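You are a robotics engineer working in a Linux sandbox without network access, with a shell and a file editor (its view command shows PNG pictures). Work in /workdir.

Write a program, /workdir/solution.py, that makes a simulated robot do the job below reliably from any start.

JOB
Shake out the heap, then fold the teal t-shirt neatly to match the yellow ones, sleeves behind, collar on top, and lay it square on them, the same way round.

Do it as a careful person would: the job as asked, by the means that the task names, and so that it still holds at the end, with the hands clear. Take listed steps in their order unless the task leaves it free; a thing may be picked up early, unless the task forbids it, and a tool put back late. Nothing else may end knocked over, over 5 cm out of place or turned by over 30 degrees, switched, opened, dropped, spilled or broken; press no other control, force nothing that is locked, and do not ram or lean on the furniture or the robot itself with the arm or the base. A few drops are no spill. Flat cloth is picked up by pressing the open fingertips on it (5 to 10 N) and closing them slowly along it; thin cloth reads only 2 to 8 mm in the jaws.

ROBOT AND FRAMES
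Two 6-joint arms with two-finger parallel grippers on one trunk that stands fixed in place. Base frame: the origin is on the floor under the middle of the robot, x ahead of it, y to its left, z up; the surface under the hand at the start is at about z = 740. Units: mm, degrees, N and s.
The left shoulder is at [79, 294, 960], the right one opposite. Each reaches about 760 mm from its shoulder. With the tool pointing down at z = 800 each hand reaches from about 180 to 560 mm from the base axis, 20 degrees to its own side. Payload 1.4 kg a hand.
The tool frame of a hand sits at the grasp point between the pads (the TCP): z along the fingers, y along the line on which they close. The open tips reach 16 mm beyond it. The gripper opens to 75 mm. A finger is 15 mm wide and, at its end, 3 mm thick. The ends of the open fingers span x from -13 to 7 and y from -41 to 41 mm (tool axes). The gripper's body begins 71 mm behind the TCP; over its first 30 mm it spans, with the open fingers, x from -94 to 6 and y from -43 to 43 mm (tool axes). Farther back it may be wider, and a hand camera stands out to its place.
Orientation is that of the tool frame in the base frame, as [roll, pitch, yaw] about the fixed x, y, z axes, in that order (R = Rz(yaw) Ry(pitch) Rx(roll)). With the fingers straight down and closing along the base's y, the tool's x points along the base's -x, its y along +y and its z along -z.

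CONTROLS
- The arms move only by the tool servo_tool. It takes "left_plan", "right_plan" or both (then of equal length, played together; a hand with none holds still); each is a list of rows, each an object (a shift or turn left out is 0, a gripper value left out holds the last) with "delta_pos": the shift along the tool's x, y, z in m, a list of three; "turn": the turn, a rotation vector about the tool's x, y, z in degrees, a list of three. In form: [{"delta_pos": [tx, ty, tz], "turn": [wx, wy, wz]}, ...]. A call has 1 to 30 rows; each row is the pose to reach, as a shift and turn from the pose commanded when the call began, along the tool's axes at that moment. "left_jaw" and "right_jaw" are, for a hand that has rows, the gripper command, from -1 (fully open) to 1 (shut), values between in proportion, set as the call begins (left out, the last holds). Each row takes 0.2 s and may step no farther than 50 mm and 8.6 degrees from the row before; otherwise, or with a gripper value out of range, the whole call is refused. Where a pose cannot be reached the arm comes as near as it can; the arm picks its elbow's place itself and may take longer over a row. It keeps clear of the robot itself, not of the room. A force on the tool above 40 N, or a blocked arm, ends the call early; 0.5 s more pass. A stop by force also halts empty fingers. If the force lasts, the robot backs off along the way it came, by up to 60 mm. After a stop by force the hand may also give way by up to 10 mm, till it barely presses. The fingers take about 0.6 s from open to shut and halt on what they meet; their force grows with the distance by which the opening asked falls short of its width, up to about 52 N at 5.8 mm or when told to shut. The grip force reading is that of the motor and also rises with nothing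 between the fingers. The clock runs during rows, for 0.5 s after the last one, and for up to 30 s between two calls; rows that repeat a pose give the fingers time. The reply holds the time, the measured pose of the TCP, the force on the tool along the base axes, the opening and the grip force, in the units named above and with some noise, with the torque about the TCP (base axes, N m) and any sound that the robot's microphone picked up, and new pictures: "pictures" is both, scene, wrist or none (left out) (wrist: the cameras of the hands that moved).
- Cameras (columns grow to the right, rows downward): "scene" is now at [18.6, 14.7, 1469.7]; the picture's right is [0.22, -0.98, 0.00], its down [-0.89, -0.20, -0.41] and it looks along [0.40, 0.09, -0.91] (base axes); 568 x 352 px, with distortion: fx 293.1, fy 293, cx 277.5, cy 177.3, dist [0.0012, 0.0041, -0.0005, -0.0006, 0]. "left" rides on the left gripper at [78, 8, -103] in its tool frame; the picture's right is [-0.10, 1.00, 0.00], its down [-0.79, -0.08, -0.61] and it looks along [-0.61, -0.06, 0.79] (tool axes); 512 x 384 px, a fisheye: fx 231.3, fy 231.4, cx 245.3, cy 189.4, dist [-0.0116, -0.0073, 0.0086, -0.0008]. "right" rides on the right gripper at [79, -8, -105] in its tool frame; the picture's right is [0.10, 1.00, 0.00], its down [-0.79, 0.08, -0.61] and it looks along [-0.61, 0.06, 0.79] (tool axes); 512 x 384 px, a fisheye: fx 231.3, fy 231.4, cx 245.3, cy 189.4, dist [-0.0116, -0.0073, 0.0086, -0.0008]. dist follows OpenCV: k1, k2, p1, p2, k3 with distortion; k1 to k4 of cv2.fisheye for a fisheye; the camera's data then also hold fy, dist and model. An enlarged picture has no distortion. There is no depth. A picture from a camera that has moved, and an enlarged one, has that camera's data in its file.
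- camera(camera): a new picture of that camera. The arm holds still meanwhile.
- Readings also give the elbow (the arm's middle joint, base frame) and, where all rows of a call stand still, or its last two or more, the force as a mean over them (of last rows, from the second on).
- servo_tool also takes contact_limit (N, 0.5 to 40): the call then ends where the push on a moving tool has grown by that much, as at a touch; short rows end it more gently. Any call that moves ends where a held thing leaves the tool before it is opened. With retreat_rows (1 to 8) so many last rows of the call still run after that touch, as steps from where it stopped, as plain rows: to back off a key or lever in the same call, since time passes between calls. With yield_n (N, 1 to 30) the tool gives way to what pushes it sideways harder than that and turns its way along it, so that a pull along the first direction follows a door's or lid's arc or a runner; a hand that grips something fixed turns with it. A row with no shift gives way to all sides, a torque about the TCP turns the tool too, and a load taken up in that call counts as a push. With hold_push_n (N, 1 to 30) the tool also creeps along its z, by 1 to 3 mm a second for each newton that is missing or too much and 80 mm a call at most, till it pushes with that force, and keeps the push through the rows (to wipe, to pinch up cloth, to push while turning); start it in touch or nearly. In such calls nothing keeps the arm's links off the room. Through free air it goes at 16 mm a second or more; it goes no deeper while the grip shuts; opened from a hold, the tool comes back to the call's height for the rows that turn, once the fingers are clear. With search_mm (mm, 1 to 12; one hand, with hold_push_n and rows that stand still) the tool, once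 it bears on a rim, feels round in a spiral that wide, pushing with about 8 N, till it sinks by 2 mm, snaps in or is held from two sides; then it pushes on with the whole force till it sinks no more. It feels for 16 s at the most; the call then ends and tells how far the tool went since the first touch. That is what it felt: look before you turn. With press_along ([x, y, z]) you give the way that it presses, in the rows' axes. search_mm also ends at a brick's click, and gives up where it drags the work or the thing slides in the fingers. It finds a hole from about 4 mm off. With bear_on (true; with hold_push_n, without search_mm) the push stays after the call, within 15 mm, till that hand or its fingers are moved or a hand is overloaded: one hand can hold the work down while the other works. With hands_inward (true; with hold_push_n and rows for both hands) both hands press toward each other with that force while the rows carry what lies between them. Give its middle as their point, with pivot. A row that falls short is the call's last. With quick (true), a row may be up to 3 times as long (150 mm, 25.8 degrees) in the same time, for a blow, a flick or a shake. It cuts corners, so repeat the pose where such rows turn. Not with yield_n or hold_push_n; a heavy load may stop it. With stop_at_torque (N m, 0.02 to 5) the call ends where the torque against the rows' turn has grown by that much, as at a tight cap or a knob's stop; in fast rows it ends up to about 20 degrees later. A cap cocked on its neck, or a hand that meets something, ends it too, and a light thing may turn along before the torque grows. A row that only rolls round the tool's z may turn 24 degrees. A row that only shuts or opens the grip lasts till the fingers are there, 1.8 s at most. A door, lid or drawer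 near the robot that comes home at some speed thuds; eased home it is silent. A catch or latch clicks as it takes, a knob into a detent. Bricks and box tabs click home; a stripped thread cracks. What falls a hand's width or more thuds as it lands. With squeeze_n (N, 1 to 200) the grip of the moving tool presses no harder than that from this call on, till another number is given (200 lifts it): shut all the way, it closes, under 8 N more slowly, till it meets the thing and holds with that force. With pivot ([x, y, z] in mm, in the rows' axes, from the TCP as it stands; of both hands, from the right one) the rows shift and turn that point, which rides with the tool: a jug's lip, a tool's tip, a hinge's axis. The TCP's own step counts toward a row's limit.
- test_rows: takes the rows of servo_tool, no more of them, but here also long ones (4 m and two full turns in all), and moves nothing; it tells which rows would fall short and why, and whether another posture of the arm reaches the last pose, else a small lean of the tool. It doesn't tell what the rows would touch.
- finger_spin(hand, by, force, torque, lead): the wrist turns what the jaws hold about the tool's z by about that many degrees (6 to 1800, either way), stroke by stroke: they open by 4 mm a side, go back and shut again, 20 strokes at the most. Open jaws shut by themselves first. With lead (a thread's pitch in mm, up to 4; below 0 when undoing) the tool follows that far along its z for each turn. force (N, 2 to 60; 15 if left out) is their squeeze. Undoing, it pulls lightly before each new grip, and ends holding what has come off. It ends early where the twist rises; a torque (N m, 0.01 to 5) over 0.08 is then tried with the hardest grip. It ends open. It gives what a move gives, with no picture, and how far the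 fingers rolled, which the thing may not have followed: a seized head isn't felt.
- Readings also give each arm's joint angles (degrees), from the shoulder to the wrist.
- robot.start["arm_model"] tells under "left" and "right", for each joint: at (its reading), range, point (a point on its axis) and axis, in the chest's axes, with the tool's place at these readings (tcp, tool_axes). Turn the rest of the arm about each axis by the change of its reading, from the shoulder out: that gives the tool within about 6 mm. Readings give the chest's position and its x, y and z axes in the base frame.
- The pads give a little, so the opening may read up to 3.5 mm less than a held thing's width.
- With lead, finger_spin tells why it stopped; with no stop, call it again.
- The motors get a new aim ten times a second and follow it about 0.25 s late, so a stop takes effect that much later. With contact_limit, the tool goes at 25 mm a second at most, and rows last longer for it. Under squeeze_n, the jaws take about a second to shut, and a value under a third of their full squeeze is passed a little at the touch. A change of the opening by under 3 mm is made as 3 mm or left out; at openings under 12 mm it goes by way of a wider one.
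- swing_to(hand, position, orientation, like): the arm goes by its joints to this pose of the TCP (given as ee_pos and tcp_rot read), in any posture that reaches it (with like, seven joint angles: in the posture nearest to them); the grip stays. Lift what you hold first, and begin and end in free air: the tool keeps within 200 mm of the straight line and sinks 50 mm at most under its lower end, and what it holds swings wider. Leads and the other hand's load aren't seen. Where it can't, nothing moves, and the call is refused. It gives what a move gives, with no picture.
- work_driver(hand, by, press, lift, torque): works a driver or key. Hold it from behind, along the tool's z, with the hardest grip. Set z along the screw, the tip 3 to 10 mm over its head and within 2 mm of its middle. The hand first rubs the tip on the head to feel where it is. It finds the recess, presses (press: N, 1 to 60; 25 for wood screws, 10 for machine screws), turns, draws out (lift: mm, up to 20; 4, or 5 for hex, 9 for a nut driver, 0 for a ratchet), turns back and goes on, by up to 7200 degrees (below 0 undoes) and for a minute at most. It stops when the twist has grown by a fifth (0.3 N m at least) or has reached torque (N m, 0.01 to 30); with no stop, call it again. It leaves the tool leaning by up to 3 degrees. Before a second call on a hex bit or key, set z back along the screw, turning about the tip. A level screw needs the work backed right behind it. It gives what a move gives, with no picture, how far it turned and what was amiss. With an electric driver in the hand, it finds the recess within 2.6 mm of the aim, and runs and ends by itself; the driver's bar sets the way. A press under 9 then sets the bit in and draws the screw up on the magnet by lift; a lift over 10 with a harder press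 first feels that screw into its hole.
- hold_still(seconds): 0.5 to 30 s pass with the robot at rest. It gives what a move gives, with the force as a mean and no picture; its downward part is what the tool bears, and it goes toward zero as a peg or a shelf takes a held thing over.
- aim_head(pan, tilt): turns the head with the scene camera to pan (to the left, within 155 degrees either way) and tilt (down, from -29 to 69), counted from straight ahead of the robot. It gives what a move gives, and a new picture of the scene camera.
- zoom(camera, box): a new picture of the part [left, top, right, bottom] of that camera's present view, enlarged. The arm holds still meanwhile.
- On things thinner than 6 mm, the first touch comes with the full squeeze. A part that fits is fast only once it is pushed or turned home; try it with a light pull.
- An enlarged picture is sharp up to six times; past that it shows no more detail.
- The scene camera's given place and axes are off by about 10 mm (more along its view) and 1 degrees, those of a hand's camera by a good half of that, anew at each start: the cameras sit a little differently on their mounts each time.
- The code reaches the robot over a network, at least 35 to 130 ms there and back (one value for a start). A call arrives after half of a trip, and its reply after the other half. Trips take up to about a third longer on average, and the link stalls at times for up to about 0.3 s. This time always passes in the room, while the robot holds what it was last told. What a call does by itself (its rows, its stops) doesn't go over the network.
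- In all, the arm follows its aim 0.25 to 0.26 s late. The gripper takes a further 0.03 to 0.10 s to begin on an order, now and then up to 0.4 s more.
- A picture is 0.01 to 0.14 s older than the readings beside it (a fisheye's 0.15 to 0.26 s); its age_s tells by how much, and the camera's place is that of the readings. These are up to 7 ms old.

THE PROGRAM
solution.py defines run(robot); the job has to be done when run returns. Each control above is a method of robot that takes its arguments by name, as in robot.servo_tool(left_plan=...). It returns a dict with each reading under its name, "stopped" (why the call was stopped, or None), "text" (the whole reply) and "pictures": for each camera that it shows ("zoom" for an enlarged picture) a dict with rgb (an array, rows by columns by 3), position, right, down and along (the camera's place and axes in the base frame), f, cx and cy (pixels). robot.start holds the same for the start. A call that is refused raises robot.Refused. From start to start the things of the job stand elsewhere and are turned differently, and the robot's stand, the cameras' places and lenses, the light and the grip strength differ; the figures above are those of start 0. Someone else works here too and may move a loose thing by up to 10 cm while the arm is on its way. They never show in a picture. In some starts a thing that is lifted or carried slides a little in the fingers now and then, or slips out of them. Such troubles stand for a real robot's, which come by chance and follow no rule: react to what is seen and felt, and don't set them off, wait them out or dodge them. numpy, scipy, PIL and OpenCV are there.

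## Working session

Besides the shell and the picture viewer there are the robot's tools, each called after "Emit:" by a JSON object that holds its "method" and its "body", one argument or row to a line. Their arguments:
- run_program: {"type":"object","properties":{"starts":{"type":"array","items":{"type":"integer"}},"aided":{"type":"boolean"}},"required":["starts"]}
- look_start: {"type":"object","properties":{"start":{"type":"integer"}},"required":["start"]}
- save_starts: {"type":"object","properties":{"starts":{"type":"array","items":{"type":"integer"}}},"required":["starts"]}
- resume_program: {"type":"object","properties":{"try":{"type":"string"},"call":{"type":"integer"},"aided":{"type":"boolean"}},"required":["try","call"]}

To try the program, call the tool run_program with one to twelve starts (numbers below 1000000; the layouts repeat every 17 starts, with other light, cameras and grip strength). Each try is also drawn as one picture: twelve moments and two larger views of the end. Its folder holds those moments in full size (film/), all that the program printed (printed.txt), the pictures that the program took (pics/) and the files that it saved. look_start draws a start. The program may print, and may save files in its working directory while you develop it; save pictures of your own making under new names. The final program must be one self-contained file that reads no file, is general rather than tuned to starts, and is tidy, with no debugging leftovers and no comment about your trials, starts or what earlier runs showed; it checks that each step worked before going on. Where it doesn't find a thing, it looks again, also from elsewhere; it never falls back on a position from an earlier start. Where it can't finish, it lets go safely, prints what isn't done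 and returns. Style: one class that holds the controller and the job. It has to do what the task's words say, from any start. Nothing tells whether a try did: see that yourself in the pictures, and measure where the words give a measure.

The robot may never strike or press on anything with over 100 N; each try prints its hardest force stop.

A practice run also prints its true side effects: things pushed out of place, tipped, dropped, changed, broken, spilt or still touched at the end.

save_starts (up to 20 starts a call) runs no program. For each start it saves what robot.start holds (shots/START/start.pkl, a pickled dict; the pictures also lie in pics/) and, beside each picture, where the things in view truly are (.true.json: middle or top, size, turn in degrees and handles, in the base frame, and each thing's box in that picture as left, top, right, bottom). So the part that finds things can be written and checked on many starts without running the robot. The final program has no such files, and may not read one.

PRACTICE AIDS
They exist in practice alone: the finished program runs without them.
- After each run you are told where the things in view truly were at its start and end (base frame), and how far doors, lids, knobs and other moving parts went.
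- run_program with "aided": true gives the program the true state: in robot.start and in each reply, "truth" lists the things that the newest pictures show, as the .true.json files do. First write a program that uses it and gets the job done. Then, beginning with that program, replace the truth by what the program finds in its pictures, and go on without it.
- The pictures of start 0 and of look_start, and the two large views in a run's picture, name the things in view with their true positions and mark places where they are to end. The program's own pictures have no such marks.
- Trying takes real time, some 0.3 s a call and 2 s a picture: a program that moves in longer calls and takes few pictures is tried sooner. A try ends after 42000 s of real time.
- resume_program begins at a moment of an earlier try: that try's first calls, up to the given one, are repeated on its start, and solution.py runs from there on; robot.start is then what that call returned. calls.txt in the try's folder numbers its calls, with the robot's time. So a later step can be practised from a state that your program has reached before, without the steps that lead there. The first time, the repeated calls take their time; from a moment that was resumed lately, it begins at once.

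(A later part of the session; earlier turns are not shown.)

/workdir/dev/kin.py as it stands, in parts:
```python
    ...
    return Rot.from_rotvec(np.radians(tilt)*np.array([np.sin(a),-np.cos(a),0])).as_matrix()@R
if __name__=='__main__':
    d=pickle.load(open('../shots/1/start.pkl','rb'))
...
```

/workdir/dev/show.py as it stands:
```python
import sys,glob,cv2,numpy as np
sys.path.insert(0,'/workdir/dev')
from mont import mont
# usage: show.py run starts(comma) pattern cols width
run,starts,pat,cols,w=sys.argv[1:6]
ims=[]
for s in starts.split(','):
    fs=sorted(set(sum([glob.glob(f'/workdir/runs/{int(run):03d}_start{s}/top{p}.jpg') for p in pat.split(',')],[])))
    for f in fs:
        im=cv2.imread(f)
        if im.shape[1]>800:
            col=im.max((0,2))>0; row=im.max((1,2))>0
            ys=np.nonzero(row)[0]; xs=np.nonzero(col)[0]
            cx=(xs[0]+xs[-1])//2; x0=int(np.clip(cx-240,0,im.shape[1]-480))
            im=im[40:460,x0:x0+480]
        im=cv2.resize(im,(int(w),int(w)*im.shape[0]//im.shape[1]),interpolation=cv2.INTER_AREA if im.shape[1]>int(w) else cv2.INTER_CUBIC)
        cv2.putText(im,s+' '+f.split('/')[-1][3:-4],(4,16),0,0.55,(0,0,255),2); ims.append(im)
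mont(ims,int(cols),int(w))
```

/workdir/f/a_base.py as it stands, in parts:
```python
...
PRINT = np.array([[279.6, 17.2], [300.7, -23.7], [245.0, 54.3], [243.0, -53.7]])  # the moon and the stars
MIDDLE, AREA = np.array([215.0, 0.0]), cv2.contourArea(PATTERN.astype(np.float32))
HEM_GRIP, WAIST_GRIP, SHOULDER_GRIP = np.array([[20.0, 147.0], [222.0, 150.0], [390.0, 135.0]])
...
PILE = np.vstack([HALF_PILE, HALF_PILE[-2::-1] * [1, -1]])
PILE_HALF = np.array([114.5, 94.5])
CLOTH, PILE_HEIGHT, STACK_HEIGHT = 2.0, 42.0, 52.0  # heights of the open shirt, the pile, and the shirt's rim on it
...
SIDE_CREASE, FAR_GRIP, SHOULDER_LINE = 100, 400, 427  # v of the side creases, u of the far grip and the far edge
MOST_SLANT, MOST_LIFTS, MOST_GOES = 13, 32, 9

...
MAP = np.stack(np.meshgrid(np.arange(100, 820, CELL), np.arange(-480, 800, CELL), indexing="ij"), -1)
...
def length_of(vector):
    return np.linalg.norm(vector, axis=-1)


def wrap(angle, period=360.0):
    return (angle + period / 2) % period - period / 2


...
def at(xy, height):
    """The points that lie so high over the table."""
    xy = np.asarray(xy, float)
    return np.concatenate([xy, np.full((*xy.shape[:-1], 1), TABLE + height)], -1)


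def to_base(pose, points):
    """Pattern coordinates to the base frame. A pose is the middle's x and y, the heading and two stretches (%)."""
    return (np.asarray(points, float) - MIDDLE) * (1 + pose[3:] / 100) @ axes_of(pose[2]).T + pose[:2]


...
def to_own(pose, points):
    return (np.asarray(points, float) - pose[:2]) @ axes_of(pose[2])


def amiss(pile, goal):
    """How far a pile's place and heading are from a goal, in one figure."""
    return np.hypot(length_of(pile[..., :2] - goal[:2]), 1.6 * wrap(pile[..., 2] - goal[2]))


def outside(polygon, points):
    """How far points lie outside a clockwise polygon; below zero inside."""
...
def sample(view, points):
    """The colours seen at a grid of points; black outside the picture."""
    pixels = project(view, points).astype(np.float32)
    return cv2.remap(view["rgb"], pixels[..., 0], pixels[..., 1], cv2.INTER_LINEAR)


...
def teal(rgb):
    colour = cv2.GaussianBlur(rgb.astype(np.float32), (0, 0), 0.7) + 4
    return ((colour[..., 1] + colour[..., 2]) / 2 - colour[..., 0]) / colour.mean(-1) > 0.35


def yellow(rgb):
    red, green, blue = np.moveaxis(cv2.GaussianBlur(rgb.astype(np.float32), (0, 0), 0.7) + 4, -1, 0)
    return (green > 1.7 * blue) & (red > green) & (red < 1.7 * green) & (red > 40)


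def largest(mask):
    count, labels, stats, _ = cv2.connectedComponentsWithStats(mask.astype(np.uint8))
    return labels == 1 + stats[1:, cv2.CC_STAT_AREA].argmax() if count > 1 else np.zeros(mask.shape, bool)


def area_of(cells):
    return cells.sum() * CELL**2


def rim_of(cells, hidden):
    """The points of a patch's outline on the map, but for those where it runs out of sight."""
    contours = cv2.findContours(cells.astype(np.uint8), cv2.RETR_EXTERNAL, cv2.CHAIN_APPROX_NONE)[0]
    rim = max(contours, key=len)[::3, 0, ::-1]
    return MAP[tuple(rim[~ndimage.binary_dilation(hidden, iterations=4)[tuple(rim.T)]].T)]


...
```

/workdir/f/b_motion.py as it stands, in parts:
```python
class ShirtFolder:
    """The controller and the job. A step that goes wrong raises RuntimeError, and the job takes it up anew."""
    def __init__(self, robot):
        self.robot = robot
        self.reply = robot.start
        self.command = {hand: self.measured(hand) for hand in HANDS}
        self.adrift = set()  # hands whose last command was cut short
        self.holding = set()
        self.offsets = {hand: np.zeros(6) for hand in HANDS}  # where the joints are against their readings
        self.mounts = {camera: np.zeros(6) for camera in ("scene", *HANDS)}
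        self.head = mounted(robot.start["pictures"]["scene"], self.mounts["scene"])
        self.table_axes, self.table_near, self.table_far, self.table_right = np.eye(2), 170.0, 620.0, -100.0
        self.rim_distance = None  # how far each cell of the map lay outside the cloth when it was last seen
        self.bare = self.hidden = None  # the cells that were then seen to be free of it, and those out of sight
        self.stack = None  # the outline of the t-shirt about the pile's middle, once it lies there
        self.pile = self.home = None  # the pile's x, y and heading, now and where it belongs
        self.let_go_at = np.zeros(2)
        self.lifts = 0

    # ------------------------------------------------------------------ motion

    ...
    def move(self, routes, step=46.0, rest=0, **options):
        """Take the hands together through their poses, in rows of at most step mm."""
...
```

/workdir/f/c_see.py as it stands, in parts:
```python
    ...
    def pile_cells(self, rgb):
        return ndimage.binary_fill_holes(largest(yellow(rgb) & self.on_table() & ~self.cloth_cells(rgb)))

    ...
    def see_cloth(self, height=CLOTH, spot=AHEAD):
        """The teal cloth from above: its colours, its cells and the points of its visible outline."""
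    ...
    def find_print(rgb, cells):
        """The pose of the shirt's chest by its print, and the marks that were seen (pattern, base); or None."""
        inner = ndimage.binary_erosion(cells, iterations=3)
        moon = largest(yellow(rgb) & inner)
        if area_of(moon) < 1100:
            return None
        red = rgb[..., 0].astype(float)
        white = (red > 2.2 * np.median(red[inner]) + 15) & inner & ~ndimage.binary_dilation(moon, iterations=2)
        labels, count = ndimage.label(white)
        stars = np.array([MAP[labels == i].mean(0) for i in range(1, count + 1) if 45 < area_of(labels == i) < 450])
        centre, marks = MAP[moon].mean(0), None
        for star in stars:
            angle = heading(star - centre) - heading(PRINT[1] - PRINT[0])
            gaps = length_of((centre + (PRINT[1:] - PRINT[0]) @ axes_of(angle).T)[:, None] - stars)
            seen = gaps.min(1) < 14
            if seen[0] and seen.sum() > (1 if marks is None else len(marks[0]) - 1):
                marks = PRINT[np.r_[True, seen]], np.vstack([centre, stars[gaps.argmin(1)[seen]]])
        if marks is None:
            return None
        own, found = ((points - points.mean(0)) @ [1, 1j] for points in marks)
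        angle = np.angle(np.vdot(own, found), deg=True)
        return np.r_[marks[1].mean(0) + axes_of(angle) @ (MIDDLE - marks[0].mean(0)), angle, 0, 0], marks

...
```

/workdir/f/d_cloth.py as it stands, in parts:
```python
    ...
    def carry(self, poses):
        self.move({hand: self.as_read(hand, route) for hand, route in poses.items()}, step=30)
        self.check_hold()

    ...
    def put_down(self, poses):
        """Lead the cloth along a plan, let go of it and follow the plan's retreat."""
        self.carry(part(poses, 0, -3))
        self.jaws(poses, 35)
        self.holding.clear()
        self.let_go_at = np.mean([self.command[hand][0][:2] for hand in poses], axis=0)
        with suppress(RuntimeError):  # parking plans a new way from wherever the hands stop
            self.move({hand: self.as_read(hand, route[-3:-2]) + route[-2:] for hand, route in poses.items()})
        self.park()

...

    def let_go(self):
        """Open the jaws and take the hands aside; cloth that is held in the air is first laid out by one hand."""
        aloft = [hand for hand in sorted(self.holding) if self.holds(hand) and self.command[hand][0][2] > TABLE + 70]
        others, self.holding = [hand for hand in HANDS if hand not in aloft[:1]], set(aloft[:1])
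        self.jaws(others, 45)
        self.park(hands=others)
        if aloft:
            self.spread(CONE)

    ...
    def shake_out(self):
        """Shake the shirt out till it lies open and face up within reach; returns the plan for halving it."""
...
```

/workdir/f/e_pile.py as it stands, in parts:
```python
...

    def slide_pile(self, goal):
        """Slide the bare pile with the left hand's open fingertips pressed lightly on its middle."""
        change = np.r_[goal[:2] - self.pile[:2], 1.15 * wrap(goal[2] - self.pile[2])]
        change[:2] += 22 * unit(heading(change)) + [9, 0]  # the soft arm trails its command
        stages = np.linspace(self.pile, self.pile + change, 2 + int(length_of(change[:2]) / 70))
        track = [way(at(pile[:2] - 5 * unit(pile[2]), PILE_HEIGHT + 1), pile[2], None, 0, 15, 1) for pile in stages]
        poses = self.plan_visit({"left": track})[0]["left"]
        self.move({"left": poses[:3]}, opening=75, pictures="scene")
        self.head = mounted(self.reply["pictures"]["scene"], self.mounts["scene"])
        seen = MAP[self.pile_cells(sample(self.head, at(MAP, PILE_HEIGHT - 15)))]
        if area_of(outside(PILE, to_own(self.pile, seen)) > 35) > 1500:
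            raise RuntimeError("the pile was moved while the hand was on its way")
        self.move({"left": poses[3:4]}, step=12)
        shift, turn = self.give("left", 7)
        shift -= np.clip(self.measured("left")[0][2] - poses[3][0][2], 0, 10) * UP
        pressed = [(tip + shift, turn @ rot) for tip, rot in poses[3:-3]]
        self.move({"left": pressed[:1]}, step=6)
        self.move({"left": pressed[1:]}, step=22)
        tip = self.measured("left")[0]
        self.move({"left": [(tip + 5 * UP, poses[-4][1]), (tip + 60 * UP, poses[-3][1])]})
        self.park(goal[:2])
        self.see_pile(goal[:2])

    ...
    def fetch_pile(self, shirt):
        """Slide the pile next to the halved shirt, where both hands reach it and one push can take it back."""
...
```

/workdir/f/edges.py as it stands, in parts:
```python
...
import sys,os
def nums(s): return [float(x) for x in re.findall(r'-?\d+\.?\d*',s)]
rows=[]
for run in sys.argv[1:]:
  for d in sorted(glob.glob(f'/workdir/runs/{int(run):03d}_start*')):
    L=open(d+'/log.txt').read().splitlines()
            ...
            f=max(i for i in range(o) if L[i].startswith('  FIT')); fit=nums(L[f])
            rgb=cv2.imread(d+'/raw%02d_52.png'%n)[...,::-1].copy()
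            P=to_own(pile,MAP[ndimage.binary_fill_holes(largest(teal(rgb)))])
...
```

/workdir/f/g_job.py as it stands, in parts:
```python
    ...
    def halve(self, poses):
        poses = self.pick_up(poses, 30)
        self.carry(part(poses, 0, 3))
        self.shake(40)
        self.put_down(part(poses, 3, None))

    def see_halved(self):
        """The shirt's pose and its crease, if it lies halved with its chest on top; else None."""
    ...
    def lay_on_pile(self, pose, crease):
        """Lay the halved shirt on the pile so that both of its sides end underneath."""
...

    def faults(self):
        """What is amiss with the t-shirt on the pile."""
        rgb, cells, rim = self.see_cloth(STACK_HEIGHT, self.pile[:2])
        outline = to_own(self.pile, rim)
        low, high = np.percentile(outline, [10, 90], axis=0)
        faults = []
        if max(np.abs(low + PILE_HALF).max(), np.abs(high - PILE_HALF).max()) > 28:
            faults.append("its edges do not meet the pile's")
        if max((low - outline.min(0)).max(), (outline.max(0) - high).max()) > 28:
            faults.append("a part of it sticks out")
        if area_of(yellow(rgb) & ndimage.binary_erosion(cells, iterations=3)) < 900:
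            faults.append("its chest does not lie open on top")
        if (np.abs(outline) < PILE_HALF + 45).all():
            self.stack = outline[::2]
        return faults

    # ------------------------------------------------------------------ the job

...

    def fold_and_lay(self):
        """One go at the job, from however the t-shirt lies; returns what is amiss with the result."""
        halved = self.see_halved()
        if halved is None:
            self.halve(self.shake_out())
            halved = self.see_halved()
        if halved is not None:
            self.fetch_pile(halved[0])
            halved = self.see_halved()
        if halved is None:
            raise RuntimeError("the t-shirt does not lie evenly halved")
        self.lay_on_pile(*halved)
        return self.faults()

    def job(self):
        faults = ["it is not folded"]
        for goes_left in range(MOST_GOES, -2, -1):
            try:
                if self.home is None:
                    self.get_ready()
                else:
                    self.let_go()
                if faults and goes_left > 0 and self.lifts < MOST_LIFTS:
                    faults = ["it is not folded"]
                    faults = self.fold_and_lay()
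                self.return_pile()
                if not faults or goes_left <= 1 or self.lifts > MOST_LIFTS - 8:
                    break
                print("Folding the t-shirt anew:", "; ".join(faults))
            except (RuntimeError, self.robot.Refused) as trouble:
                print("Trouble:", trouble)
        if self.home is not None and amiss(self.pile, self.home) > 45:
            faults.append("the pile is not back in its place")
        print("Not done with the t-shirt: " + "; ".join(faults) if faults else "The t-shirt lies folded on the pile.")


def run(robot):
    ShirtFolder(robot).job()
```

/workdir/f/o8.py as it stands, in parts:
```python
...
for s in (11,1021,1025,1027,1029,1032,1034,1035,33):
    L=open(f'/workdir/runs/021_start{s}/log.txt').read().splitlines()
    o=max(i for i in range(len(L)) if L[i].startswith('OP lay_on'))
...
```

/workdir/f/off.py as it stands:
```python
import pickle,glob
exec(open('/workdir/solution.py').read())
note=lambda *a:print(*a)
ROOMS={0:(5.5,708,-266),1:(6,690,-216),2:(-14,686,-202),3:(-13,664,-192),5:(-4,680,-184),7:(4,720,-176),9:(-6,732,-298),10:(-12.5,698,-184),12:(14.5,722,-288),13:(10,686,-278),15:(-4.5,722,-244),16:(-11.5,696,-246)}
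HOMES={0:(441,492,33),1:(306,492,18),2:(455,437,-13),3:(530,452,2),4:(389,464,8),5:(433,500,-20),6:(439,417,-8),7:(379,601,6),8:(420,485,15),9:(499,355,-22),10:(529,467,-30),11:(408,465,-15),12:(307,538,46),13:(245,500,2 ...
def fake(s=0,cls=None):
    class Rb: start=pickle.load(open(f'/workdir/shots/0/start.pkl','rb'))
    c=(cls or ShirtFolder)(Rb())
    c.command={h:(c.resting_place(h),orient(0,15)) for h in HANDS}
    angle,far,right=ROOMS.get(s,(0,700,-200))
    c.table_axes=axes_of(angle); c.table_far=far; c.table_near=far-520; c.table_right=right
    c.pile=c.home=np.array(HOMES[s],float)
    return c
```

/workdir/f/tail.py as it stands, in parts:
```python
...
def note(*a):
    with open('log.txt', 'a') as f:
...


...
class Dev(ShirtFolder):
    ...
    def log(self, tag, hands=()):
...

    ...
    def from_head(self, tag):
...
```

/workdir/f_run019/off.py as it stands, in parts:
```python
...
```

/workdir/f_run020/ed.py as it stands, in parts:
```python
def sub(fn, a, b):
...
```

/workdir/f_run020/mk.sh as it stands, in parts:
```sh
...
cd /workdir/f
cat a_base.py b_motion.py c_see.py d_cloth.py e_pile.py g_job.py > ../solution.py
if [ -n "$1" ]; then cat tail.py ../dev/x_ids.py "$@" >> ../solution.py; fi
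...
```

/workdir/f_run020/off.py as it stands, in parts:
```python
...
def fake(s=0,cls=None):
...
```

```bash
cd /workdir/f; cat > judge.py <<'EOF'
exec(open('jo.py').read())
def nums(s): return [float(x) for x in re.findall(r'-?\d+\.?\d*',s)]
def laid(runs):
  for run in runs:
    for d in sorted(glob.glob(f'/workdir/runs/{int(run):03d}_start*')):
        L=open(d+'/log.txt').read().splitlines()
        for j,l in enumerate(L):
            if l.startswith('JUDGE') and ' pile [' in l:
                pile=np.array(nums(l.split(' pile [')[1]))
                k=max(i for i in range(j) if L[i].startswith('SEE')); n=int(L[k].split()[1])
                yield d.split('/')[-1].replace('_start','/'),pile,cv2.imread(d+'/raw%02d_52.png'%n)[...,::-1].copy(),nums(L[j+1])
if __name__=='__main__':
  for name,pile,rgb,tr in laid(sys.argv[1:]):
    cells=ndimage.binary_dilation(ndimage.binary_fill_holes(largest(teal(rgb))),np.ones((3,3)))
    f=ShirtFolder.find_print(rgb,cells)
    inner=ndimage.binary_erosion(cells,iterations=3)
    o=to_own(pile,rim_of(cells,np.zeros_like(cells)))
    least,low,high,most=np.percentile(o,[0,10,90,100],axis=0)
    own=to_own(pile,MAP); m=ndimage.binary_erosion(teal(rgb),iterations=6)&(own[...,0]<40)
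    g=np.log(rgb[...,1].astype(np.float32)+3); w=m.astype(np.float32)
    bl=lambda s: cv2.GaussianBlur(g*w,(0,0),s)/(cv2.GaussianBlur(w,(0,0),s)+1e-6)
    wr=(bl(1.5)-bl(10))[m]
    s='%-9s size %s full %s out %s %s fill %.2f moon %d wr %.1f top %d neck %d'%(name,(high-low).round().astype(int),(most-least).round().astype(int),(low-least).round().astype(int),(most-high).round().astype(int),area_of(cells)/np.prod(high-low),area_of(largest(yellow(rgb)&inner)),100*wr.std(),tr[3],tr[5])
    if f: s+=' marks %d collar b %d ang %d res %.0f'%(len(f[1][0]),to_own(pile,to_base(f[0],(420,0)))[1],wrap(f[0][2]-pile[2]),length_of(to_base(f[0],f[1][0])-f[1][1]).max())
    print(s)
EOF
python3 judge.py 19 20 21; cd ..; python3 dev/show.py 19 0,1,10,13,15,4,8 '*laid*' 7 270
```

```text
019/0     size [200 191] full [222 196] out [13  3] [10  2] fill 0.99 moon 1653 wr 7.8 top 51 neck -12 marks 3 collar b 2 ang 2 res 7
019/1     size [218 199] full [228 202] out [2 1] [9 3] fill 0.97 moon 2207 wr 4.4 top 41 neck 0 marks 4 collar b 1 ang 1 res 5
019/10    size [212 198] full [238 204] out [8 2] [18  3] fill 0.99 moon 2180 wr 4.3 top 44 neck -4 marks 3 collar b 3 ang 2 res 2
019/13    size [211 193] full [235 200] out [10  1] [14  6] fill 1.00 moon 2322 wr 6.4 top 42 neck 16 marks 3 collar b 4 ang 0 res 5
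019/15    size [209 192] full [220 197] out [4 2] [6 3] fill 0.98 moon 2292 wr 4.9 top 43 neck -10 marks 3 collar b -8 ang -1 res 3
019/4     size [214 205] full [241 209] out [17  3] [10  2] fill 0.99 moon 2027 wr 4.7 top 45 neck 1 marks 4 collar b -5 ang -3 res 3
019/8     size [194 192] full [212 200] out [6 6] [11  2] fill 0.99 moon 1368 wr 6.6 top 53 neck 7 marks 3 collar b 6 ang 4 res 8
020/0     size [211 199] full [222 203] out [2 3] [9 1] fill 0.99 moon 1982 wr 5.3 top 38 neck 12 marks 4 collar b 9 ang 2 res 5
020/10    size [217 204] full [234 208] out [7 2] [10  2] fill 1.00 moon 2083 wr 4.2 top 43 neck -3 marks 4 collar b 6 ang 3 res 6
020/13    size [207 198] full [228 208] out [12  3] [10  6] fill 0.98 moon 2205 wr 4.4 top 34 neck 15 marks 4 collar b 3 ang 2 res 4
020/14    size [211 202] full [232 212] out [6 8] [15  1] fill 0.99 moon 2421 wr 3.2 top 35 neck 21 marks 4 collar b 11 ang 5 res 3
020/16    size [212 203] full [228 209] out [3 2] [13  4] fill 0.98 moon 2016 wr 4.6 top 43 neck 4 marks 3 collar b -3 ang -4 res 4
020/3     size [213 196] full [230 199] out [6 1] [11  2] fill 1.00 moon 2112 wr 4.1 top 37 neck 0 marks 4 collar b 3 ang 3 res 3
020/4     size [212 196] full [233 205] out [12  6] [9 2] fill 0.99 moon 2286 wr 3.1 top 34 neck 7 marks 4 collar b 7 ang 6 res 3
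020/6     size [212 193] full [222 201] out [5 4] [6 4] fill 1.00 moon 2220 wr 5.1 top 39 neck 5 marks 4 collar b 6 ang 2 res 7
020/8     size [214 197] full [229 204] out [6 2] [9 5] fill 0.97 moon 2038 wr 4.0 top 41 neck -2 marks 4 collar b -4 ang 0 res 5
020/9     size [223 188] full [234 193] out [5 1] [7 5] fill 0.97 moon 2286 wr 4.4 top 38 neck -10 marks 4 collar b 6 ang 4 res 6
021/1021  size [206 197] full [221 201] out [6 2] [9 2] fill 0.99 moon 2169 wr 5.9 top 46 neck 6 marks 3 collar b -9 ang -2 res 4
021/1025  size [216 193] full [227 199] out [2 3] [9 3] fill 1.00 moon 2270 wr 3.6 top 37 neck -3 marks 4 collar b 5 ang 3 res 5
021/1027  size [211 201] full [246 208] out [20  2] [15  4] fill 1.01 moon 2238 wr 4.0 top 33 neck 3 marks 4 collar b 5 ang 0 res 4
021/1029  size [215 203] full [227 207] out [3 1] [9 3] fill 0.99 moon 2281 wr 4.6 top 35 neck -7 marks 4 collar b 2 ang 1 res 6
021/1032  size [207 204] full [236 213] out [19  6] [10  2] fill 0.96 moon 2011 wr 5.5 top 38 neck 4 marks 4 collar b -11 ang -5 res 4
021/1034  size [216 216] full [230 227] out [6 9] [8 2] fill 0.95 moon 2236 wr 4.3 top 38 neck -4 marks 4 collar b -8 ang -1 res 3
021/1035  size [207 201] full [229 206] out [14  1] [8 3] fill 0.99 moon 1991 wr 4.3 top 39 neck -8 marks 4 collar b 8 ang 3 res 8
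021/1036  size [200 204] full [234 225] out [17  3] [17 17] fill 0.96 moon 2058 wr 3.7 top 46 neck -20
021/11    size [207 201] full [219 210] out [2 7] [9 3] fill 0.98 moon 2115 wr 4.4 top 44 neck 4 marks 3 collar b 2 ang -1 res 2
021/33    size [213 208] full [232 218] out [11  8] [8 1] fill 0.97 moon 2286 wr 4.3 top 46 neck -8 marks 3 collar b -8 ang -6 res 2
```

View /workdir/m1.png

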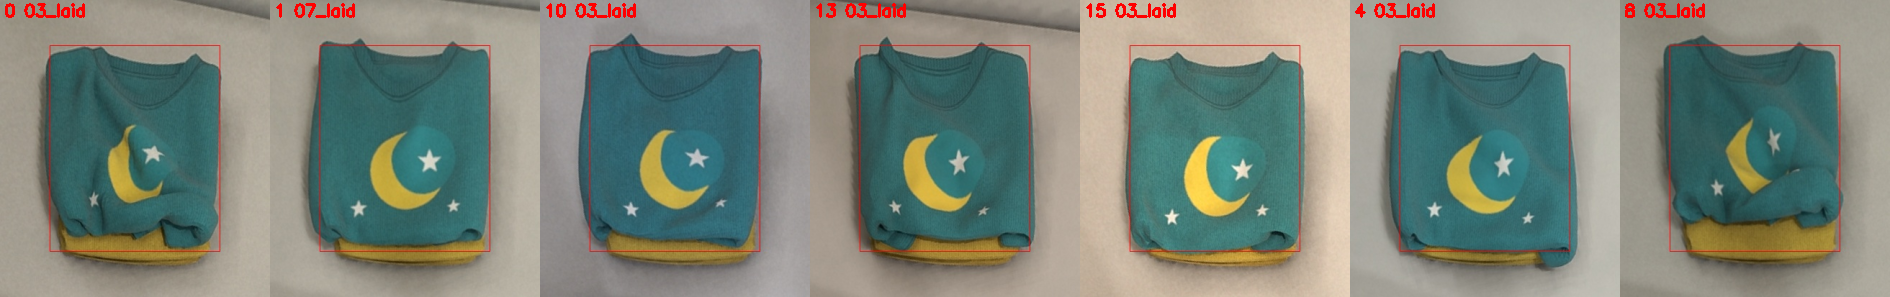

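```bash
cd /workdir/f; cat > p4.py <<'EOF'
from ed import sub
A,B,C,D,E,G,T='a_base.py','b_motion.py','c_see.py','d_cloth.py','e_pile.py','g_job.py','tail.py'
sub(D,'''        with suppress(RuntimeError):  # parking plans a new way from wherever the hands stop
            self.move({hand: self.as_read''','''        self.move({hand: self.as_read''')
sub(E,'''        seen = MAP[self.pile_cells(sample(self.head, at(MAP, PILE_HEIGHT - 15)))]
        if area_of(outside(PILE, to_own(self.pile, seen)) > 35) > 1500:
''','''        if self.pile_strayed():
''')
sub(E,'''    def slide_pile(self, goal):''','''    def pile_strayed(self):
        """Whether the head's last picture shows yellow cloth well off the pile's known place."""
        seen = MAP[self.pile_cells(sample(self.head, at(MAP, PILE_HEIGHT - 15)))]
        return area_of(outside(PILE, to_own(self.pile, seen)) > 35) > 1500

    def slide_pile(self, goal):''')
F=A if 'self.lifts = 0' in open(A).read() else B
sub(F,'''        self.lifts = 0
''','''        self.lifts = 0
        self.faults = ["the t-shirt is not folded"]
''')
sub(A,'''MIDDLE, AREA = ''','''MOON_AREA = 2350.0
MIDDLE, AREA = ''')
sub(C,'if area_of(moon) < 1100:','if area_of(moon) < 0.47 * MOON_AREA:')
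s=open(G).read()
a=s.index('    def faults(self'); b=s.index('    # ------------------------------------------------------------------ the job')
s=s[:a]+'''    def inspect(self):
        """Note what is amiss with the t-shirt on the pile."""
        rgb, cells, rim = self.see_cloth(STACK_HEIGHT, self.pile[:2])
        outline = to_own(self.pile, rim)
        if (np.abs(outline) > PILE_HALF + 45).any():
            self.stack, self.faults = None, ["the t-shirt does not lie folded on the pile"]
            return
        least, low, high, most = np.percentile(outline, [0, 10, 90, 100], axis=0)
        found = self.find_print(rgb, cells)
        collar, skew = (to_own(self.pile, to_base(found[0], (SHOULDER_LINE, 0)))[1],
                        wrap(found[0][2] - self.pile[2])) if found else (0, 0)
        moon = area_of(yellow(rgb) & ndimage.binary_erosion(cells, iterations=3))
        allowed = [22, 15]  # lengthwise, the collar's tips and the slanting view add to what sticks out
        checks = {
            "the t-shirt is off the pile's edges": np.abs([-least, -low, high, most] - PILE_HALF).max() > 25,
            "the t-shirt is not the pile's size": np.abs(high - low - 2 * PILE_HALF).max() > 25,
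            "a part of the t-shirt sticks out": (np.maximum(low - least, most - high) > allowed).any(),
            "the t-shirt's chest is not smooth": not found or moon < 0.78 * MOON_AREA,
            "the collar is not square in the middle": abs(collar) > 22 or abs(skew) > 10,
            "the pile has shifted under the t-shirt": self.pile_strayed(),
        }
        self.stack, self.faults = outline[::2], [fault for fault, seen in checks.items() if seen]

'''+s[b:]
a=s.index('    def fold_and_lay(self'); b=s.index('def run(robot)')
s=s[:a]+'''    def fold_and_lay(self):
        """One go at the job, from however the t-shirt lies."""
        halved = self.see_halved()
        if halved is None:
            self.halve(self.shake_out())
            halved = self.see_halved()
        if halved is not None:
            self.fetch_pile(halved[0])
            halved = self.see_halved()
        if halved is None:
            raise RuntimeError("the t-shirt does not lie evenly halved")
        self.lay_on_pile(*halved)

    def attempt(self, step, tries=1):
        """Whether a step works within so many tries; after each that fails the hands let go safely."""
        for _ in range(tries):
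            try:
                step()
                return True
            except (RuntimeError, self.robot.Refused) as trouble:
                print("Trouble:", trouble)
            for _ in range(3):
                with suppress(RuntimeError, self.robot.Refused):
                    self.let_go()
                    break
        return False

    def job(self):
        if self.attempt(self.get_ready, 2):
            for _ in range(MOST_GOES):
                self.attempt(self.fold_and_lay)
                self.attempt(self.inspect, 2)
                if not self.faults or self.lifts + LIFTS_TO_REFOLD * (self.stack is not None) >= MOST_LIFTS:
                    break
                print("Not yet right:", "; ".join(self.faults))
            if not self.attempt(self.return_pile, 3) or amiss(self.pile, self.home) > 45:
                self.faults.append("the pile is not back in its place")
        print("Not done: " + "; ".join(self.faults) if self.faults else "The t-shirt lies folded on the pile.")


'''+s[b:]
open(G,'w').write(s)
sub(A,'MOST_SLANT, MOST_LIFTS, MOST_GOES = 13, 32, 9','MOST_SLANT = 13  # of a push against the side that it bears on\nMOST_LIFTS, LIFTS_TO_REFOLD, MOST_GOES = 32, 8, 10')
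s=open(T).read()
a=s.index('    def faults(self'); b=s.index('    def let_go(self')
s=s[:a]+'''    def inspect(self):
        super().inspect()
        if self.stack is not None:
            note('JUDGE', self.faults, 'edges', np.percentile(self.stack, [10, 90], axis=0).T.round().tolist(), 'extremes', np.percentile(self.stack, [0, 100], axis=0).T.round().tolist(), 'pile', self.pile)
            self.from_head('laid')
            if not REDO:
                print('faults', self.faults)
                self.faults = []
        else:
            note('JUDGE', self.faults)

'''+s[b:]
open(T,'w').write(s)
EOF
python3 p4.py; cat > x22.py <<'EOF'


def run(robot):
    global MOST_LIFTS, MOST_GOES, REDO, LIFTS_TO_REFOLD
    MOST_LIFTS, MOST_GOES, REDO, LIFTS_TO_REFOLD = 9, 4, True, 5
    Dev(robot).job()
EOF
./mk.sh x22.py; cat > o12.py <<'EOF'
exec(open('judge.py').read().split("if __name__")[0])
for name,pile,rgb,tr in laid([19,20,21]):
    c=fake(0); c.pile=pile
    cells=ndimage.binary_dilation(ndimage.binary_fill_holes(largest(teal(rgb))),np.ones((3,3)))
    c.see_cloth=lambda *a:(rgb,cells,rim_of(cells,np.zeros_like(cells))); c.pile_strayed=lambda:False
    c.inspect()
    if c.faults: print(name,c.faults)
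A=[]
for f in glob.glob('/workdir/runs/02[01]_start*/raw02_2.png'):
    rgb=cv2.imread(f)[...,::-1].copy(); cells=ndimage.binary_fill_holes(largest(teal(rgb)))
    A.append(area_of(yellow(rgb)&ndimage.binary_erosion(cells,iterations=3)))
print(np.sort(A).round())
EOF
python3 o12.py
```

```text
1528 ../solution.py
019/0 ["the t-shirt is not the pile's size", "the t-shirt's chest is not smooth"]
019/8 ["the t-shirt is off the pile's edges", "the t-shirt is not the pile's size", "the t-shirt's chest is not smooth"]
021/1034 ["the t-shirt is off the pile's edges", "the t-shirt is not the pile's size"]
021/1036 ["the t-shirt is off the pile's edges", "the t-shirt is not the pile's size", 'a part of the t-shirt sticks out', "the t-shirt's chest is not smooth"]
[   0.    0.    0.   83.   92.   94. 2014. 2070. 2095. 2117. 2124. 2135. 2160. 2164. 2169. 2187. 2192. 2198. 2214. 2216. 2277. 2302. 2304. 2311.]
```

```bash
cd /workdir/f; ls; wc -l a_base.py b_motion.py c_see.py d_cloth.py e_pile.py g_job.py; cat mk.sh; cat x22.py
```

```text
a_base.py
b_motion.py
c_see.py
d_cloth.py
e_pile.py
ed.py
edges.py
g_job.py
jo.py
judge.py
mk.sh
none.py
o1.py
o10.py
o11.py
o12.py
o2.py
o3.py
o4.py
o5.py
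o6.py
o7.py
o8.py
o9.py
off.py
p1.py
p2.py
p3.py
p4.py
tail.py
x19.py
x20.py
x21.py
x22.py
  262 a_base.py
  219 b_motion.py
  265 c_see.py
  274 d_cloth.py
  171 e_pile.py
  145 g_job.py
 1336 total
#!/bin/bash
# ./mk.sh            -> final program;   ./mk.sh exp.py -> with the development tail
cd /workdir/f
cat a_base.py b_motion.py c_see.py d_cloth.py e_pile.py g_job.py > ../solution.py
if [ -n "$1" ]; then cat tail.py ../dev/x_ids.py "$@" >> ../solution.py; fi
python3 -m py_compile ../solution.py; wc -l ../solution.py


def run(robot):
    global MOST_LIFTS, MOST_GOES, REDO, LIFTS_TO_REFOLD
    MOST_LIFTS, MOST_GOES, REDO, LIFTS_TO_REFOLD = 9, 4, True, 5
    Dev(robot).job()
```

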